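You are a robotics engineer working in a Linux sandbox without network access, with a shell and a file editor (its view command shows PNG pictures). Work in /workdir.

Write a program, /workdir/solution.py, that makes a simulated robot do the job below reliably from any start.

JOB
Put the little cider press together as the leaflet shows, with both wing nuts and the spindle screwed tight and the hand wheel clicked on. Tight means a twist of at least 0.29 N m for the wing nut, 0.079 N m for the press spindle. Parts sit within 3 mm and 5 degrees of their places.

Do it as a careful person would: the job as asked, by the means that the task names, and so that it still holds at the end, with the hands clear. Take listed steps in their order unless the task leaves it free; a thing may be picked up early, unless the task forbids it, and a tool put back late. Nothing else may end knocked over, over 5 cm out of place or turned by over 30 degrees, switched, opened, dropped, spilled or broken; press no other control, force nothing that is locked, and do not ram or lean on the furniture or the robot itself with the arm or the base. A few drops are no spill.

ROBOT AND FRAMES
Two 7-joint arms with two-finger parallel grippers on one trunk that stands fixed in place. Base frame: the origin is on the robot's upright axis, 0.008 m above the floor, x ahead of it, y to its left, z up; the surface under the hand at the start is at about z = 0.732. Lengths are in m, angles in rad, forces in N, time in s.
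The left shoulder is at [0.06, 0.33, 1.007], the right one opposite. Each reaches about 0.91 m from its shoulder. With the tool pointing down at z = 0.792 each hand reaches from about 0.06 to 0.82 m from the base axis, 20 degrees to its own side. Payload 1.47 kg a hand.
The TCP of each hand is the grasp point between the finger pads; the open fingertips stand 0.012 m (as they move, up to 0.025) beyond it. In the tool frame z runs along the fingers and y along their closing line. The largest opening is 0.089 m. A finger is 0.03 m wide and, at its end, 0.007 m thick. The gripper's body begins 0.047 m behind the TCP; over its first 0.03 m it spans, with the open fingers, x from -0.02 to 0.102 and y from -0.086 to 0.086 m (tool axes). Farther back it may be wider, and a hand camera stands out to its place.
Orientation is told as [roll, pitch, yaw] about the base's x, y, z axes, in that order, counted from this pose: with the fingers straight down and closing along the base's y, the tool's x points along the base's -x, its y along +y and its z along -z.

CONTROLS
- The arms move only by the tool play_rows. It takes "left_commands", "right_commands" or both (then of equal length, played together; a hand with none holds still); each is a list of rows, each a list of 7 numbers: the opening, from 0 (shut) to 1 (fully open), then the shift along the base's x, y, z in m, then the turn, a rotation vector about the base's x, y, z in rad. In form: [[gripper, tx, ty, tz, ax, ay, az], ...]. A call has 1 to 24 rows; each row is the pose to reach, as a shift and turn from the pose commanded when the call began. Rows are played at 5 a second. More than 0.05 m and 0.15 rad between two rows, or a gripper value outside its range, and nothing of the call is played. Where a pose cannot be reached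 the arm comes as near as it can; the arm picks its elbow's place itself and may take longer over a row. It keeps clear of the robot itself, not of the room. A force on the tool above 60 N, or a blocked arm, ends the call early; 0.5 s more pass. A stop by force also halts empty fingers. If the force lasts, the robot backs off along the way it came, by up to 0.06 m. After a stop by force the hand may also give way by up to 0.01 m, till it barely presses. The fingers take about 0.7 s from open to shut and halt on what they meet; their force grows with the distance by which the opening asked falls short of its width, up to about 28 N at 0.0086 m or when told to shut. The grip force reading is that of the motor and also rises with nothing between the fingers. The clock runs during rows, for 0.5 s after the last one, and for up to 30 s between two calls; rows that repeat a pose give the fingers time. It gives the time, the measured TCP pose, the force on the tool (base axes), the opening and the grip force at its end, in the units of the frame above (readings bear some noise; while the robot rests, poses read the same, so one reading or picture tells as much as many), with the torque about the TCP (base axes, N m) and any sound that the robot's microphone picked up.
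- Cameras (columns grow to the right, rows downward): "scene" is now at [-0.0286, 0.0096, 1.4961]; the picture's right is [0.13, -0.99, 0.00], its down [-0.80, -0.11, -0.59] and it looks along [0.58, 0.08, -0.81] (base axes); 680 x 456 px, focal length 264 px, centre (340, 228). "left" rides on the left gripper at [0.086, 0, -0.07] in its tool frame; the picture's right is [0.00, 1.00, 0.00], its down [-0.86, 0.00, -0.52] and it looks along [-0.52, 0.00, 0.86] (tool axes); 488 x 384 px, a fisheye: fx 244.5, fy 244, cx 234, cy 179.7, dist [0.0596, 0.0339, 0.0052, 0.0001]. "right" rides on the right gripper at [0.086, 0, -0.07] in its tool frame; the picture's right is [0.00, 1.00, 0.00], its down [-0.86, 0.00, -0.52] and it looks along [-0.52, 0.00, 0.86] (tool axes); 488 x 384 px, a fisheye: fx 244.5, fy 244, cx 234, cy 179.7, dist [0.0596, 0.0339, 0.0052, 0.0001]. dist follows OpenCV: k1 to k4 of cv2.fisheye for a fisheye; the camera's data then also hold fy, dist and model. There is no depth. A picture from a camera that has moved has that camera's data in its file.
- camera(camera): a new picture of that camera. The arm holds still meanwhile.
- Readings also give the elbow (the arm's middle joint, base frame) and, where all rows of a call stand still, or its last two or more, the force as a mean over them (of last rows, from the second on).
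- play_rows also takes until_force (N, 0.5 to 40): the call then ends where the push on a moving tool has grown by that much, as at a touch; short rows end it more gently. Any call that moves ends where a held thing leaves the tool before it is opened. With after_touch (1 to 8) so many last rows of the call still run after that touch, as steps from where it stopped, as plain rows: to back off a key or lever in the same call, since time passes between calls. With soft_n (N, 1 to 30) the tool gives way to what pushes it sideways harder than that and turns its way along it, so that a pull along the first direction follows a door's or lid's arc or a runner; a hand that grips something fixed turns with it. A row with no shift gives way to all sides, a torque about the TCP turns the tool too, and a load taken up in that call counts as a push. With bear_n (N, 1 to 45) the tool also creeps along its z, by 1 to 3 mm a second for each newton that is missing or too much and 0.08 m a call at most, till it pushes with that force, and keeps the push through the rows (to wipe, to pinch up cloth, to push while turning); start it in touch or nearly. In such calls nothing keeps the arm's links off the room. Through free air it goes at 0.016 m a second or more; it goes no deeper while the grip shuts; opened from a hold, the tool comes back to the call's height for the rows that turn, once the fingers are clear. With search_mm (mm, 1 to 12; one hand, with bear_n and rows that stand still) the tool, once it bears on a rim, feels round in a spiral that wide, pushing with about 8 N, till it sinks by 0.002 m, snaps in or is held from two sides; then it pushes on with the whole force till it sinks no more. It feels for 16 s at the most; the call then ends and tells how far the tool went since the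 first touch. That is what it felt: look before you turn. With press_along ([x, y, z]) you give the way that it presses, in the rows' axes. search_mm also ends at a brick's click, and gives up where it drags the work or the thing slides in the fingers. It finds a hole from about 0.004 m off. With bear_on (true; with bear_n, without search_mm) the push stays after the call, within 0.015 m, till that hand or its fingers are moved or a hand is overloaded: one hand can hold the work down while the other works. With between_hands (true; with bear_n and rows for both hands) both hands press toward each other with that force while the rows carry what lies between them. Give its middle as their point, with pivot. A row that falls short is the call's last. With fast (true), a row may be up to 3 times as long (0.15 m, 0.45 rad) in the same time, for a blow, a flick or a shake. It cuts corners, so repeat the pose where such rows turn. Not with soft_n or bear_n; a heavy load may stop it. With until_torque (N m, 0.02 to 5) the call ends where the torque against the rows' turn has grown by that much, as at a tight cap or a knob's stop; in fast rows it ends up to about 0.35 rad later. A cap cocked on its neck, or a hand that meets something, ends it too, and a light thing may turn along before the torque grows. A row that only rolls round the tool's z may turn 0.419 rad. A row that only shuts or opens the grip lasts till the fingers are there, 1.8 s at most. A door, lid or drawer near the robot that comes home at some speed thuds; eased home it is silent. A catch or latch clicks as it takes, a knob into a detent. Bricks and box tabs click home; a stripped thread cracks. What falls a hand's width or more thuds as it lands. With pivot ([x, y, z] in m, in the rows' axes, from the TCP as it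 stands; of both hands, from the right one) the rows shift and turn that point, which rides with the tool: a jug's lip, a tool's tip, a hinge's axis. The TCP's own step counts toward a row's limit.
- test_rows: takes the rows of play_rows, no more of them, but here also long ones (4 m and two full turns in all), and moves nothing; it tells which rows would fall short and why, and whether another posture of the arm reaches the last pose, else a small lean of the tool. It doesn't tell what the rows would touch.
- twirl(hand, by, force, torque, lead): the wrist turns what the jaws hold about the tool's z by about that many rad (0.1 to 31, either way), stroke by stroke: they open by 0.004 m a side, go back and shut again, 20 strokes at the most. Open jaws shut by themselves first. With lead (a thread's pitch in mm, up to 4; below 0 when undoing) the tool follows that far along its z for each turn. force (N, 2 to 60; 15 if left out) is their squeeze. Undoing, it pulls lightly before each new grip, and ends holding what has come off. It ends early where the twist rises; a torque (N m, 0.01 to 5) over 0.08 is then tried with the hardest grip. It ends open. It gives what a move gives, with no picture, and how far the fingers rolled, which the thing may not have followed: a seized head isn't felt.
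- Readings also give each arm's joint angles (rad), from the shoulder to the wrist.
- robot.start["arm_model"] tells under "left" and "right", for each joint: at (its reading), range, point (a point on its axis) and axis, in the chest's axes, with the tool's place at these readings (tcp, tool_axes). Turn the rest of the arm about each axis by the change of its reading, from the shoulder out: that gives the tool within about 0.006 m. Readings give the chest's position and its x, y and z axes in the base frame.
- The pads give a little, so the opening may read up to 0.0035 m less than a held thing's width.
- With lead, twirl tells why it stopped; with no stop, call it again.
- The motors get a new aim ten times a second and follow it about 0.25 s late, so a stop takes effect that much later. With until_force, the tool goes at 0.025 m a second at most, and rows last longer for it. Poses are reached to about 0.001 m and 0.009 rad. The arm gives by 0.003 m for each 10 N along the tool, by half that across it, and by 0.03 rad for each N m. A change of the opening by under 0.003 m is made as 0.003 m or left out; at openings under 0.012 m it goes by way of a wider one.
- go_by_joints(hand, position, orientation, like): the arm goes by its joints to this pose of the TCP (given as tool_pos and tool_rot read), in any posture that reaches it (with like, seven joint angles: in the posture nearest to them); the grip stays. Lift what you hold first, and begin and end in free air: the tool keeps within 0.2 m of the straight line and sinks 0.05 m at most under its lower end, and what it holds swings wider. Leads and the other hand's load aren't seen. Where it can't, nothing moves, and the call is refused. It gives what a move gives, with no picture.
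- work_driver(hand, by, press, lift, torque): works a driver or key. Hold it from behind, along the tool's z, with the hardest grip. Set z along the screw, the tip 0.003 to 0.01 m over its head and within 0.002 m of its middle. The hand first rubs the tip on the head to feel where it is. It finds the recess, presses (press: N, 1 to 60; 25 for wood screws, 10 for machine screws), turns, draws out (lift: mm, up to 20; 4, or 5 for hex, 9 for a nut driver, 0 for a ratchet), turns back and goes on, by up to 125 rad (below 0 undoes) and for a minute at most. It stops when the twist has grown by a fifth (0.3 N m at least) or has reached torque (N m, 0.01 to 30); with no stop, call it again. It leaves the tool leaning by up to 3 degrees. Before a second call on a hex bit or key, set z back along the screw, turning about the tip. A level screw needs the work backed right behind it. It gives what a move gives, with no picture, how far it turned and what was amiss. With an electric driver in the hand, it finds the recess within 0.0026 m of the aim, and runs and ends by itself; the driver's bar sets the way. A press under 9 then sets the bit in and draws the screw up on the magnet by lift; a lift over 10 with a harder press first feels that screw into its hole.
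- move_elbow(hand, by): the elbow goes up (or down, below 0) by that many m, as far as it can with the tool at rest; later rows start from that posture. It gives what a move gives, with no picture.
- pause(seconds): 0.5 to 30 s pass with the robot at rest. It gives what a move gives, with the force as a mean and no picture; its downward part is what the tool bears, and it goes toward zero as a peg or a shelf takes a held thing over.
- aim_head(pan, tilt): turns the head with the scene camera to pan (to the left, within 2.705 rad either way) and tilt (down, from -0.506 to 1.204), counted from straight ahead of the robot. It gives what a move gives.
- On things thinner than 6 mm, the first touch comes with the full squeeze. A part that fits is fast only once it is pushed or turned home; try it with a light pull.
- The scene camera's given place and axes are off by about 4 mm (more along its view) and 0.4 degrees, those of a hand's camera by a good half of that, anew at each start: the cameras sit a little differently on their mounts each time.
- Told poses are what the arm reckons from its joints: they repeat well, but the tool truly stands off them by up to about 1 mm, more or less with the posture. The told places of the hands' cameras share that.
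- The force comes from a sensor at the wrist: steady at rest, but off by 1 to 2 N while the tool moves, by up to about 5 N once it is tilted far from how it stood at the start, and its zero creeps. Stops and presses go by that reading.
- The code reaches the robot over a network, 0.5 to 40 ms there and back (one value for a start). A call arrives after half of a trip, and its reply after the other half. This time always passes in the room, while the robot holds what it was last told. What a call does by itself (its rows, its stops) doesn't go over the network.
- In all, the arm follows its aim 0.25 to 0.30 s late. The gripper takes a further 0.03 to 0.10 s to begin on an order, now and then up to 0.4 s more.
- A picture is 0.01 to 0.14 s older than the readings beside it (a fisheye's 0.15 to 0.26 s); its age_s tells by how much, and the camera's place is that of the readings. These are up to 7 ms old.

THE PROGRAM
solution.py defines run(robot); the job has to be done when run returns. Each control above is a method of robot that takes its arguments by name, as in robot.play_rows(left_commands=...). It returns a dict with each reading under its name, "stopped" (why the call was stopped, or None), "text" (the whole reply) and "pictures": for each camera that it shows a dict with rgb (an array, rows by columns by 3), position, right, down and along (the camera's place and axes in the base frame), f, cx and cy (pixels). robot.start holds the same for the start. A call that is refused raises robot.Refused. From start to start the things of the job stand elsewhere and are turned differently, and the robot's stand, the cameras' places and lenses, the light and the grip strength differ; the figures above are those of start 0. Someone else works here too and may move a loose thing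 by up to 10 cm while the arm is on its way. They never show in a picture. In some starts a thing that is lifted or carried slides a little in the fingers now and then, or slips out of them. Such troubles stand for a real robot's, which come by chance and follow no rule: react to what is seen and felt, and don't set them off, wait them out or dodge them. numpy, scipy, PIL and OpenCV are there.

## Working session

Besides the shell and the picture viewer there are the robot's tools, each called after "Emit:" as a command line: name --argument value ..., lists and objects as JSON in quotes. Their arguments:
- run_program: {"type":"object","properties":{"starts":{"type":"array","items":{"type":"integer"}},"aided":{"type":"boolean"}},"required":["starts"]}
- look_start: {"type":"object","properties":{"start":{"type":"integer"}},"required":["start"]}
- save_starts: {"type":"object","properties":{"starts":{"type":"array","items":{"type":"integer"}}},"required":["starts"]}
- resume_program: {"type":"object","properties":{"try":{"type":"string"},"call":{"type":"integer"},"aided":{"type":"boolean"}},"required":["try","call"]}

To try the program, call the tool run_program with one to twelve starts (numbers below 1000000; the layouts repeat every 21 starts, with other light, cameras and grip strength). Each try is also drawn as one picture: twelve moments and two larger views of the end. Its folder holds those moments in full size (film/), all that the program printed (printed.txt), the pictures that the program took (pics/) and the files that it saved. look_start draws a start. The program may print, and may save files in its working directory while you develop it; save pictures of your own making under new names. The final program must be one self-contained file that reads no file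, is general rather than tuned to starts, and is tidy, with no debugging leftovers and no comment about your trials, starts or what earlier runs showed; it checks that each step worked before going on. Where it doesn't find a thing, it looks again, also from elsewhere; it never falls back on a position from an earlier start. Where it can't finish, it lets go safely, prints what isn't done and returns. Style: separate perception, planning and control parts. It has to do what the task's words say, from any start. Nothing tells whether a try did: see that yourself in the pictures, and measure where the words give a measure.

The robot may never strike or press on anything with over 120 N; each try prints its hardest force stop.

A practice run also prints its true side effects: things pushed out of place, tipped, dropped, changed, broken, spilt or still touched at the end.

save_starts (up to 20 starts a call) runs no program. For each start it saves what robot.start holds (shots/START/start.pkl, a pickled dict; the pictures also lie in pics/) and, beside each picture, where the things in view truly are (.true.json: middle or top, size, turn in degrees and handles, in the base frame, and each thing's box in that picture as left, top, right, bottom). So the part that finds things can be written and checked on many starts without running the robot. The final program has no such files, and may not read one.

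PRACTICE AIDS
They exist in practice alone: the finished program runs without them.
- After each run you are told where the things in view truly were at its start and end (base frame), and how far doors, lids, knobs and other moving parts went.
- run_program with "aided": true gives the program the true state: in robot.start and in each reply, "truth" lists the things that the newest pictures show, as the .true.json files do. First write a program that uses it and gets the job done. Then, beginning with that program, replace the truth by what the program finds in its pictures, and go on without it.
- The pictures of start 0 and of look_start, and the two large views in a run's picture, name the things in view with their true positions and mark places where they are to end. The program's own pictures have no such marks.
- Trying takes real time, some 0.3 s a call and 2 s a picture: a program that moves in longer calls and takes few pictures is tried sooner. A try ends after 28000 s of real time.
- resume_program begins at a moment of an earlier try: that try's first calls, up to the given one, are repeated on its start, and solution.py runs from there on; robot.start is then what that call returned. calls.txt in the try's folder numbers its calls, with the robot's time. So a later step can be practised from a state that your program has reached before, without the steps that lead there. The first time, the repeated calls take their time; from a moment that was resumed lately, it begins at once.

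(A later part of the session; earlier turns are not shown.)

```bash
cd /workdir && wc -l src/*.py && ls runs | tail -30
```

```text
   148 src/10_geometry.py
   151 src/20_shapes.py
   141 src/30_models.py
   133 src/35_kinds.py
    84 src/40_view.py
    90 src/45_fit.py
   223 src/50_search.py
   143 src/52_hunt.py
    95 src/60_kinematics.py
   140 src/62_routes.py
   111 src/64_layout.py
   366 src/66_grasps.py
   124 src/70_control.py
   339 src/72_hand.py
   122 src/78_lookout.py
   243 src/80_job.py
  2653 total
044_start110
044_start112
044_start116
044_start117
045_start117
046_start117
047_start130
047_start131
047_start132
047_start133
047_start134
047_start135
047_start136
047_start137
047_start138
047_start139
047_start140
047_start141
048_start150
048_start151
048_start152
048_start153
048_start154
048_start155
048_start156
048_start157
048_start158
048_start159
048_start160
048_start161
```

```bash
cd /workdir && cat src/80_job.py
```

```text
# ======================================================================================
# The job
# ======================================================================================

class Job(Crew):
    """The steps of the leaflet."""

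    def __init__(self, robot):
        super().__init__(robot)
        self.unconfirmed = None
        self.drags = 0

    def draw_pan_near(self):
        """Draws the pan to where both arms reach all of it, clearing its track first."""
        layout = self.layout
        place, track, blockers = plan_pan_place(layout, [hand.kinematics.shoulder for hand in self.hands.values()])
        for thing in blockers:
            self.lay_aside(thing, [track])
        plans = {side: plan_drag(layout, hand.kinematics, place) for side, hand in self.hands.items()}
        side = max(plans, key=lambda side: plans[side][0])
        if norm(place - layout.pan) > 0 and plans[side][0] > IMPOSSIBLE and self.drags < 3:
            self.drags += 1
            self.hand(side).drag_pan(*plans[side][1:], place)
        self.gauge()

    def plan(self, thing, options, places_for, depth):
        """A hand and its plan to bring the thing with one of the grasps to one of the places for its shoulder."""
        for side in self.sides_for(thing.position):
            kinematics = self.hands[side].kinematics
            plan = plan_transfer(self.layout, kinematics, thing, options, places_for(kinematics.shoulder), depth)
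            if plan:
                return self.hand(side), plan
        return None, None

    def relocate(self, thing, keep_clear):
        """Lays the thing onto a free place, the right way up if it can; tells whether a hand could take it."""
        self.locate(thing)
        for options, rest in ways_to_move(thing):
            places_for = functools.partial(spare_places, self.layout, thing, rest, keep_clear)
            hand, plan = self.plan(thing, options, places_for, 0.01)
            if plan:
                hand.pick(thing, plan.grasp)
                hand.set_down(plan.place)
                return True
        return False

    def lay_aside(self, thing, keep_clear=()):
        """Lays the thing onto a free place; neighbours that keep the fingers from it go first."""
        if not self.relocate(thing, keep_clear) and not any(
                self.relocate(other, keep_clear) and self.relocate(thing, keep_clear)
                for other in neighbours(self.layout, thing)):
            thing.lost = True
            raise Surprise(f"the {thing.name} cannot be taken")

    def turn_over(self, thing):
        """Passes a part from one hand to the other, which lays it down with its other side up."""
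        giver, place = self.fetch(thing, meeting_places, 0)
        giver.travel(place @ inverse(thing.frame))
        giver.check_hold()
        taker = self.hands[other_side(giver.side)]
        taker.take_over(giver)
        self.put_back(self.hand(taker.side))

    def part_for(self, seat):
        """The part that is meant for the seat: the nearest of its kind when the seat's turn comes."""
        shoulders = [hand.kinematics.shoulder for hand in self.hands.values()]
        options = [part for part in self.layout.mounted if part.seat is seat] or self.layout.named(seat.name)
        thing = min(options, key=lambda thing: (
            thing.seat is not seat, min(norm(thing.position - shoulder) for shoulder in shoulders)))
        thing.seat = seat
        return thing

    def fetch(self, thing, places_for, depth):
        """Takes the part; returns the hand and the one of its places to which it can bring the part."""
        for _ in range(4):
            self.locate(thing)
            hand, plan = self.plan(thing, grasps(thing), places_for, depth)
            if plan:
                hand.pick(thing, plan.grasp)
                return hand, plan.place
            self.lay_aside(thing)
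        raise Trouble(f"the {thing.name} cannot be brought to its place")

    def mount(self, seat):
        """Sets a part into its seat and sees that it sits there."""
        layout, thing = self.layout, self.part_for(seat)
        if thing in layout.mounted:
            return
        if thing is not self.unconfirmed:
            if thing.inverted:
                self.turn_over(thing)
            if layout.leaning_staves() and norm(thing.middle[:2] - layout.pan[:2, 3]) < 0.03:
                self.lay_aside(thing)
                self.right_staves()
            hand, place = self.fetch(thing, lambda _: [layout.pan @ place for place in seat.places], seat.depth)
            for listener in self.hands.values():
                listener.sounds = ""
            hand.insert(seat, inverse(layout.pan) @ place)
            self.unconfirmed = hand.release()
        self.confirm(thing)

    def try_beam(self):
        """Tries a beam that has fallen with the spindle, which sinks right through its thread if it is inverted."""
        layout, beam, spindle = self.layout, self.part_for(BEAM_SEAT), self.part_for(SPINDLE_SEAT)
        if norm(spindle.position - carry(layout.pan, Z * BEAM_TOP)) < 4.5 * MM:
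            beam.inverted = True
            self.lay_aside(spindle)
        if beam.inverted:
            layout.note_loose(beam)
        if beam.fallen:
            self.mount(BEAM_SEAT)
            self.mount(SPINDLE_SEAT)

    def confirm(self, thing):
        """Looks whether the part that was just let go sits in its seat, and how the staves stand."""
        layout, seat = self.layout, thing.seat
        views = self.working.look_at(thing.middle, 0.2, 2)
        layout.follow_pan(views, (thing.shape, thing.frame))
        self.unconfirmed = None
        home = flat((layout.pan @ seat.frame)[:3, 3], heading(thing.frame[:3, 0]))
        fit = layout.fit_in_seat(views, thing, home, thing.frame)
        if not is_seated(fit, home, seat):
            thing.frame, thing.lost = fit.frame, fit.support < 0.3
            layout.follow_staves(views)
            raise Trouble(f"the {thing.name} does not sit in its place")
        layout.note_mounted(thing, fit.frame)
        if thing.name in BASKET:
            layout.follow_staves(views)

    def right_staves(self):
        """Stands up the staves that lean in their slots, as far as the fingers get at them."""
        layout = self.layout
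        for _ in range(3):
            plans = [(side, plan_righting(layout, hand.kinematics, stave), stave)
                     for side, hand in self.hands.items() for stave in layout.leaning_staves()]
            righted = []
            for side, grasp, stave in plans:
                if grasp and stave not in righted:
                    self.hand(side).enclose(grasp)
                    stave.frame = stave.seat.frame
                    righted.append(stave)
            if not righted:
                return
            views = self.working.look_at(carry(layout.pan, righted[-1].middle), 0.22, 3)
            layout.follow_pan(views)
            layout.follow_staves(views)

    def screw_tight(self, seat):
        """Screws the part in the seat down onto the beam."""
        layout, part = self.layout, self.part_for(seat)
        thread, foot = THREADS[part.name], shift(*seat.frame[:2, 3], BEAM_TOP)

        def turning(hand):
            return plan_turning(hand.kinematics, layout.pan @ foot @ turn(Z, heading(part.frame[:3, 0])), thread)

        if part is not self.unconfirmed:
            hand = max(self.hands.values(), key=lambda hand: turning(hand)[1] + 0.15 * (hand is self.working))
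            self.hand(hand.side).travel(raised(turning(hand)[0], HOVER + 0.005), thread.opening)
            layout.follow_screw([hand.look()], part, foot)
            tool = turning(hand)[0]
            hand.travel(raised(tool, HOVER))
            hand.screw_tight(part, tool)
            self.unconfirmed = part
        layout.follow_screw(self.working.look_at((layout.pan @ foot)[:3, 3], 0.18, 2), part, foot)
        self.unconfirmed = None
        if part.position[2] > BEAM_TOP + 2.5 * MM:
            raise Trouble(f"the {part.name} is tight but not down on the beam")
        part.frame = foot @ turn(Z, heading(part.frame[:3, 0]))

    def click_wheel_on(self):
        """Presses the wheel home, unless it has clicked as it was set on."""
        layout, wheel = self.layout, self.part_for(WHEEL_SEAT)
        if not any(hand.has_clicked() for hand in self.hands.values()):
            hand = self.hand("right")
            hand.press_on(carry(layout.pan @ wheel.frame, Z * WHEEL_HUB), (15, 25, 35, 45, 45, 45))
            if not hand.has_clicked():
                raise Trouble("the wheel does not click on")

    def steps(self):
        yield "looking the table over", self.survey
        yield "drawing the pan near", self.draw_pan_near
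        for seat in SEATS:
            yield f"mounting the {seat.name}", functools.partial(self.mount, seat)
            if seat.name in BASKET:
                yield "standing the staves upright", self.right_staves
            if seat is BEAM_SEAT:
                yield "trying the beam", self.try_beam
            if seat.name in THREADS:
                yield f"screwing the {seat.name} tight", functools.partial(self.screw_tight, seat)
        yield "clicking the wheel on", self.click_wheel_on

    def put_back(self, hand):
        """Lays the hand's load onto a free place or, if it gets to none, back where it was taken."""
        load, layout = hand.load, self.layout
        places = spare_places(layout, load, load.kind.rest, (), hand.kinematics.shoulder) + [hand.taken_from]
        tools = [place @ inverse(load.frame) for place in places]
        scores = rate_places(layout.relief(), hand.kinematics, tools, [hand.grasp.release] * len(tools), 0.01)
        for best in ranked(scores[:-1]):
            if hand.can_reach(raised(tools[best], 0.02)):
                return hand.set_down(places[best])
        return hand.set_down(places[-1])

    def recover(self, trouble):
        """Empties the hands and, after a surprise, looks again at everything."""
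        for hand in self.hands.values():
            if lowest(hand.pose, hand.points()) < self.layout.table + 0.25:
                hand.rise(HOVER)
            if hand.load is not None:
                self.put_back(hand)
        if isinstance(trouble, Surprise) and self.layout.things:
            self.take_stock()

    def persist(self, step, attempts=10):
        """Does a step, trying again after a trouble; tells whether it is done."""
        trouble = None
        for _ in range(attempts):
            try:
                if trouble is not None:
                    self.recover(trouble)
                step()
                return True
            except Trouble as new_trouble:
                print(f"Trouble: {new_trouble}.")
                trouble = new_trouble
        return False

    def withdraw(self):
        self.recover(None)
        for hand in self.hands.values():
            hand.park()


def run(robot):
    job = Job(robot)
    steps = list(job.steps())
    while steps and job.persist(steps[0][1]):
        steps.pop(0)
    if not job.persist(job.withdraw):
        print("The hands could not be withdrawn.")
    if steps:
        print("Not done: " + "; ".join(dict.fromkeys(label for label, _ in steps)) + ".")
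    else:
        print("The cider press is put together.")
```

```bash
cd /workdir && cat src/64_layout.py src/78_lookout.py src/35_kinds.py
```

```text
class Layout:
    """What is known of the table: the pan, the parts mounted on it, and everything else."""

    def __init__(self):
        self.table = 0.742
        self.pan = None
        self.mounted = []
        self.things = []

    def named(self, name):
        return [thing for thing in self.things if thing.name == name]

    def leaning_staves(self):
        return [part for part in self.mounted if part.name == "stave" and part.tilt > 0.038]

    def press(self, without=()):
        """The shape of the pan with all that is mounted on it."""
        shape = Shape().join(PAN)
        for part in self.mounted:
            if part not in without:
                shape.join(part.shape, part.frame, edges=part.name not in ("nut", "plate"))
        return shape

    def follow_pan(self, views, newcomer=None):
        """Refits the pan in the pictures; a newcomer is the shape and pose of a part that hides some of it."""
        guess, shape = raised(self.pan, self.table - self.pan[2, 3]), self.press()
        if newcomer is not None:
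            shape.join(newcomer[0], inverse(guess) @ newcomer[1], edges=False)
        fit = fit_press(views, shape, guess)
        if fit.support < 0.25:
            raise Surprise("the pan is not where it was")
        self.pan = fit.frame

    def follow_screw(self, views, part, foot):
        """Refits a nut or the spindle over its foot on the beam, and the pan, which may have turned along with it."""
        shape = self.press()
        if fit_press(views, shape, self.pan).support < 0.35:
            self.pan = best_of(fit_press(views, shape, self.pan @ foot @ turn(Z, -angle) @ inverse(foot))
                               for angle in np.arange(0, 0.4, 0.03)).frame
        self.follow_pan(views)
        fit = fit_screw(views, part.shape, self.pan @ foot)
        if fit.support < 0.3:
            raise Surprise(f"the {part.name} is not where it was")
        part.frame = inverse(self.pan) @ fit.frame

    def follow_staves(self, views):
        """Finds how each mounted stave leans, if the pictures show it."""
        for stave in self.mounted:
            if stave.name == "stave":
                fit = self.fit_in_seat(views, stave, self.pan @ stave.seat.frame)
                if fit.support > 0.3 and fit.count > 50:
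                    self.note_mounted(stave, fit.frame)

    def fit_in_seat(self, views, part, home, *others):
        surroundings = Shape().join(self.press([part]), self.pan, edges=False)
        return fit_seated(views, part.shape, home, surroundings, [*others, *(home @ way for way in part.seat.faults)])

    def note_mounted(self, part, frame):
        """Notes a part as standing in its seat; its height there is better known than pictures tell it."""
        frame = inverse(self.pan) @ (frame if part.name == "stave" else aligned(frame, Z))
        part.frame = raised(frame, part.seat.frame[2, 3] - frame[2, 3])
        if part in self.things:
            self.things.remove(part)
            self.mounted.append(part)

    def note_loose(self, part):
        if part in self.mounted:
            self.mounted.remove(part)
            self.things.append(part)
            part.frame = self.pan @ part.frame

    def placed(self, without=(), press=True):
        placed = [(thing.shape, thing.frame) for thing in self.things if thing not in without and not thing.lost]
        if press and self.pan is not None:
            placed.append((self.press(), self.pan))
        return placed

    def relief(self, without=(), press=True):
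        """The height map; while the pan is not found, anything as high as its posts may stand anywhere."""
        return Relief(self.table + (POST_TOP if self.pan is None else 0), self.placed(without, press))

    def around(self, thing, point=None):
        """The thing's neighbours, or those it would have at a point, as a shape that may hide a part of it."""
        shape, point = Shape(), thing.position if point is None else point
        for other, frame in self.placed([thing]):
            if norm(frame[:2, 3] - point[:2]) < 0.2:
                shape.join(other, frame, edges=False)
        return shape

    def fit_loose(self, views, thing, guess):
        return fit_closely(views, thing.kind, guess, self.table, self.around(thing, guess[:3, 3]))

    def hunt(self, views, thing, centre, radius):
        """The likeliest poses of a missing part around a point, with their scores; nothing stays on the leaflet."""
        known, fellows = Shape(), Shape()
        for shape, frame in self.placed([thing], press=False) + [(PAN, self.pan)] + [
                (part.shape, self.pan @ part.frame) for part in self.mounted]:
            known.join(shape, frame)
            if shape is thing.shape:
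                fellows.join(shape, frame)
        barred = [(leaflet.shape, raised(leaflet.frame, 1.0)) for leaflet in self.named("leaflet")]
        return Hunt(views, thing, known, fellows, Relief(self.table, self.placed([thing]) + barred)).run(centre, radius)

    def vacancy(self, without=()):
        """A test whether a thing's middle can be at a point, clear of all that is known and higher than the board."""
        relief = self.relief(without)
        small = [thing.middle for thing in self.things if thing.kind.tint and thing not in without and not thing.lost]
        return lambda point: (relief.room([shift(*point[:2], self.table + 0.012)], np.zeros((1, 3)))[0] >= 0
                              and all(norm(point[:2] - middle[:2]) > 0.015 for middle in small))


AREA = (0.18, -0.62), (1.0, 0.8)
TABLE_FRONT = 0.235
SURVEY = {"right": [(0.45, -0.36, 0.0), (0.68, -0.33, 0.0), (0.64, -0.1, 0.3), (0.42, -0.08, 0.3)],
          "left": [(0.45, 0.5, 0.0), (0.66, 0.36, 0.0), (0.45, 0.25, 0.0)]}


def other_side(side):
    return "left" if side == "right" else "right"


class Crew:
    """Both hands, one of them at work at a time, and the ways in which they look for things."""

    def __init__(self, robot):
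        self.layout, readings = Layout(), dict(robot.start)
        self.hands = {side: Hand(robot, side, readings, self.layout) for side in ("left", "right")}
        self.working = self.hands["right"]

    def hand(self, side):
        """The hand of that side, with the other one out of its way."""
        self.hands[other_side(side)].park()
        self.working = self.hands[side]
        return self.working

    def sides_for(self, position):
        return ("left", "right") if position[1] > 0 else ("right", "left")

    def look_at(self, target, distance, count):
        return self.hand(self.sides_for(target)[0]).look_at(target, distance, count)

    def overview(self):
        """Looks the whole table over; at first this also shows roughly how the cameras sit."""
        views = []
        for side, stations in SURVEY.items():
            hand, own = self.hand(side), []
            for goal in filter(hand.can_reach, (tool_pose((x, y, 1.02), PI + yaw, 0.54) for x, y, yaw in stations)):
                hand.travel(goal, FULL_OPENING)
                own.append(hand.look())
            correction = calibrate(own)[0] if own and self.layout.pan is None else SAME
            hand.correction = hand.correction @ correction
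            views += [view.with_camera(view.frame @ correction) for view in own]
        return Overview(views, *AREA, 2 * MM)

    def survey(self):
        """Finds everything on the table for the first time."""
        layout, overview = self.layout, self.overview()
        fit = find_pan(overview)
        if fit.support < 0.4:
            raise Trouble("the pan is not to be seen")
        layout.pan, layout.table = fit.frame, fit.frame[2, 3]
        layout.things = [Thing(KINDS["leaflet"], find_leaflet(overview, layout.pan))]
        for name in ("rack", "board", "hoop", "ram", "plate", "beam", "wheel", "spindle", "nut", "nut"):
            frame = search(overview, KINDS[name], layout.table, layout.vacancy())[0].frame
            layout.things.append(Thing(KINDS[name], frame, RACK if name == "rack" else None))
            if name == "rack":
                layout.things += [Thing(KINDS["stave"], frame @ pocket) for pocket in POCKETS]
        for thing in layout.things[1:]:
            thing.colour = colour_of(best_views(overview.views, thing.middle)[0], thing.shape, thing.frame)

    def take_stock(self):
        """Looks the table over again and follows whatever has moved."""
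        layout, overview = self.layout, self.overview()
        layout.pan = find_press(overview, layout.press(), layout.pan).frame
        for thing in layout.things:
            if thing.name in PARTS + ("board",) and not thing.lost:
                views = best_views(overview.views, thing.position)
                shape = thing.shape.amid(thing.frame, layout.around(thing))
                if fit_resting(views, thing.kind, thing.frame, shape=shape).support < 0.28:
                    thing.frame = search(overview, thing.kind, layout.table, layout.vacancy([thing]))[0].frame
                    thing.doubtful = True

    def examine(self, thing, point):
        """Looks from close by whether a missing part lies at the point in any way; returns the best fit there."""
        views = self.look_at(point, thing.kind.distance, 3)
        frame, score = self.layout.hunt(views, thing, point, 0.03)[0]
        fit = self.layout.fit_loose(views, thing, frame)
        fit.score = min(score, 1.3 * fit.support) - 0.06 * sum(norm(point - find) < 0.03 for find in thing.finds)
        return fit

    def search_for(self, thing):
        """Searches around a part's last place and then all over the table, the longer the less choosy."""
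        examined, best = [], Fit(thing.frame, 0.0, 0)
        for number, centre in enumerate(search_points(self.layout, thing.middle)):
            with contextlib.suppress(Shortfall):
                for frame, score in self.layout.hunt(self.look_at(centre, 0.28, 3), thing, centre, 0.18):
                    middle = carry(frame, thing.shape.middle)
                    fresh = middle[0] > TABLE_FRONT and all(norm(middle - other) > 0.04 for other in examined)
                    if fresh and score > max(0.2, 0.7 * best.score):
                        examined.append(middle)
                        best = max(best, self.examine(thing, middle), key=lambda fit: fit.score)
                    if best.score > 0.48 - 0.016 * number:
                        thing.finds.append(carry(best.frame, thing.shape.middle))
                        return best.frame
        thing.finds.clear()
        raise Trouble(f"the {thing.name} is not to be found")

    def locate(self, thing):
        """Makes sure of where a part is."""
        if thing.doubtful and not thing.lost:
            fit = self.layout.fit_loose(self.look_at(thing.middle, thing.kind.distance, 2), thing, thing.frame)
            if fit.support >= 0.3:
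                thing.seen_at(fit.frame)
        if thing.doubtful or thing.lost:
            thing.lost = True
            thing.seen_at(self.search_for(thing))

    def gauge(self):
        """Finds exactly how both cameras sit and where the bare pan stands."""
        layout = self.layout
        for side in ("right", "left"):
            hand = self.hand(side)
            views = hand.look_at(layout.pan[:3, 3] + Z * RING_TOP, 0.25, 4, 3)
            rough = fit_pose(views, PAN, layout.pan, [8 * MM, 8 * MM, MM, 0, 0, 0.06], (14, 10, 6, 4, 3)).frame
            correction = calibrate(views, rough)[0]
            views = [view.with_camera(view.frame @ correction) for view in views]
            fit = fit_pose(views, PAN, rough, [2 * MM, 2 * MM, 2 * MM, 0, 0, 0.02], (4, 3, 2, 1.5))
            if fit.support < 0.45:
                raise Surprise("the pan is not where it should be")
            hand.correction = hand.correction @ correction
            layout.pan, layout.table = fit.frame, fit.frame[2, 3]


class Kind:
    """One sort of thing as it rests on a level surface.

    rest is its pose over that surface, and levels are the heights of the edges that mark it from
    above. These look the same after a turn by period (0 if it is round), and twins are the changes
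    of pose that they hardly tell apart. A small part may also lie on the board or, with one of its
    slants, against it; its tint weighs red, green and blue so that it stands out against wood.
    After a fall the thing may also lie on its other faces. Let go at a tilt of up to tipping, it
    comes to stand upright. It is best looked at from its distance, and flip turns it upside down.
    """

    def __init__(self, name, shape, levels, period, rest=SAME, tint=None, twins=(SAME,), slants=(SAME,), faces=(),
                 tipping=0.0):
        self.name, self.shape, self.levels, self.period, self.rest = name, shape, levels, period, rest
        self.tint, self.twins, self.slants, self.faces, self.tipping = tint, twins, slants, faces, tipping
        self.distance = 0.19 if tint else 0.26
        self.flip = shift(z=levels[0]) @ turn(Y, PI)


def turns(count, period=2 * PI):
    return [turn(Z, period * i / count) for i in range(count)]


LYING = turn(Y, PI / 2) @ turn(Z, PI / 2)
STEEL, BRASS = (-1.0, 0.0, 1.0), (-0.4, 1.4, -1.0)
KINDS = {kind.name: kind for kind in [
    Kind("pan", PAN, [RING_TOP], PI / 6, twins=turns(6, PI)),
    Kind("leaflet", LEAFLET, [0.004], 2 * PI),
    Kind("rack", FULL_RACK, [0.03, 0.11], PI),
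    Kind("board", BOARD, [BOARD_HEIGHT, BLOCK_TOP], 2 * PI),
    Kind("stave", STAVE, [STAVE_LENGTH], PI, faces=[turn(Y, PI / 2), LYING]),
    Kind("hoop", HOOP, [HOOP_HEIGHT], 0, tipping=1.0),
    Kind("ram", RAM, [0.02, RAM_HEIGHT], 0, faces=[turn(Y, 1.7)], tipping=0.7),
    Kind("plate", PLATE, [0.005, PLATE_HEIGHT], 0, tipping=1.0),
    Kind("beam", BEAM, [BEAM_HEIGHT], PI, faces=[turn(X, PI / 2)], tipping=0.92),
    Kind("wheel", WHEEL, [WHEEL_HEIGHT], 0, tint=STEEL, faces=[LYING], tipping=0.9),
    Kind("spindle", SPINDLE, [0.016], 2 * PI, shift(z=COLLAR_RADIUS) @ LYING, STEEL,
         [SAME, shift(z=COLLAR_HEIGHT) @ turn(Y, PI)], [turn(X, pitch) for pitch in (-0.5, -0.25, 0, 0.25, 0.5)]),
    Kind("nut", NUT, [0.011], 2 * PI, shift(z=0.009) @ LYING, BRASS,
         slants=[turn(X, pitch) @ turn(Z, roll) for pitch in (-0.3, 0, 0.3, 0.55) for roll in (-0.3, 0, 0.3)],
         faces=[SAME, LYING @ turn(X, 0.55)], tipping=0.55)]}


PARTS = ("plate", "hoop", "ram", "beam", "nut", "spindle", "wheel")
BASKET = ("stave", "hoop", "ram")


class Thing:
    """A thing at a pose. It is doubtful until it has been seen from close by, and lost if it is not there.

    Its finds are the points at which searches for it have ended. A part that has fallen may be
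    inverted; pictures do not show that, so its pose takes whichever side is up for its top.
    """

    def __init__(self, kind, frame, shape=None):
        self.kind, self.frame, self.shape = kind, frame, shape or kind.shape
        self.doubtful, self.lost, self.fallen, self.inverted = kind.name in PARTS, False, False, False
        self.seat, self.colour, self.finds = None, None, []

    @property
    def name(self):
        return self.kind.name

    @property
    def position(self):
        return self.frame[:3, 3]

    @property
    def middle(self):
        return carry(self.frame, self.shape.middle)

    @property
    def tilt(self):
        return angle_between(self.frame[:3, 2], Z)

    def tip_upright(self):
        """Takes a thing that was let go at a slight tilt to have tipped upright about its lowest point."""
        if self.tilt < 1.2 * self.kind.tipping:
            foot = pose(min(carry(self.frame, self.shape.skin), key=lambda point: point[2]), self.frame[:3, :3])
            self.frame = aligned(foot, Z) @ inverse(foot) @ self.frame

    def seen_at(self, frame):
        self.frame = frame @ self.kind.flip if self.name == "stave" and frame[2, 2] < 0 else frame
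        self.doubtful = self.lost = False


class Seat:
    """Where a part comes to rest on the pan, and in how many turns about its axis it may.

    The hand guides it in by depth and feels on by beyond, or stops short if that is negative, as where a
    thread would jerk a held part. If the fingers get no further, it may be let go higher by its fall.
    It counts as seated if it then seems off by no more than aside, high and tilt. Faults are changes
    of pose by which it is apt to be off. A roomy seat does not centre the part by itself.
    """

    def __init__(self, name, frame, count, depth, beyond=8 * MM, fall=0.0, aside=4.5 * MM, high=3.5 * MM,
                 tilt=0.06, faults=(), roomy=False):
        self.name, self.frame, self.depth, self.beyond, self.fall = name, frame, depth, beyond, fall
        self.aside, self.high, self.tilt, self.faults, self.roomy = aside, high, tilt, faults, roomy
        self.places = [frame @ around for around in turns(count)]


class Thread:
    """How a part is screwed home.

    It has count grips all round, for fingertips at the height above the beam. The fingers clear it at
    the opening and drive it at the gap, where it trails them by the angle lag. A twist over onset shows
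    that it has run down; it is then turned on until it takes the full twist, and by spare steps more.
    """

    def __init__(self, count, height, opening, gap, lag, onset, twist, spare):
        self.count, self.height, self.opening, self.gap, self.lag = count, height, opening, gap, lag
        self.onset, self.twist, self.spare = onset, twist, spare


BEAM_TOP = SHOULDER + BEAM_HEIGHT
LEANING = [turn(Y, lean) for lean in (-0.08, -0.04, 0.04, 0.08)]
COCKED = [shift(z=0.008) @ turn(around[:3, 0], 0.1) for around in turns(6)]
PLATE_SEAT = Seat("plate", shift(z=PAN_FLOOR + MM), 8, 0.015, aside=2.2 * MM, faults=COCKED, roomy=True)
STAVE_SEATS = [Seat("stave", SLOTS[k], 2, 0.016, aside=6 * MM, high=8 * MM, tilt=0.125, faults=LEANING)
               for k in (0, 11, 5, 6, 1, 10, 4, 7, 2, 9, 3, 8)]
HOOP_SEAT = Seat("hoop", flat(Z * 0.112, PI / 12), 12, 0.018, fall=0.006, high=4 * MM, faults=COCKED)
RAM_SEAT = Seat("ram", shift(z=0.036), 12, 0.098, aside=2.2 * MM, roomy=True)
BEAM_SEAT = Seat("beam", shift(z=SHOULDER), 2, POST_TOP - SHOULDER)
NUT_SEATS = [Seat("nut", shift(x, 0, POST_TOP - 0.006), 24, 0.006, tilt=0.125) for x in (-POST_OFFSET, POST_OFFSET)]
SPINDLE_SEAT = Seat("spindle", shift(z=BEAM_TOP + 0.009), 24, 0.022, beyond=-6 * MM, fall=0.006, tilt=0.125,
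                    faults=[shift(z=-0.009)])
WHEEL_SEAT = Seat("wheel", shift(z=BEAM_TOP + COLLAR_HEIGHT), 12, 0.014)
SEATS = [PLATE_SEAT, *STAVE_SEATS, HOOP_SEAT, RAM_SEAT, BEAM_SEAT, *NUT_SEATS, SPINDLE_SEAT, WHEEL_SEAT]
THREADS = {"nut": Thread(2, 0.0155, 0.07, 0.024, 0.52, 0.15, 0.38, 5),
           "spindle": Thread(24, 0.004, 0.05, 0.0, 0.0, 0.08, 0.21, 1)}
```

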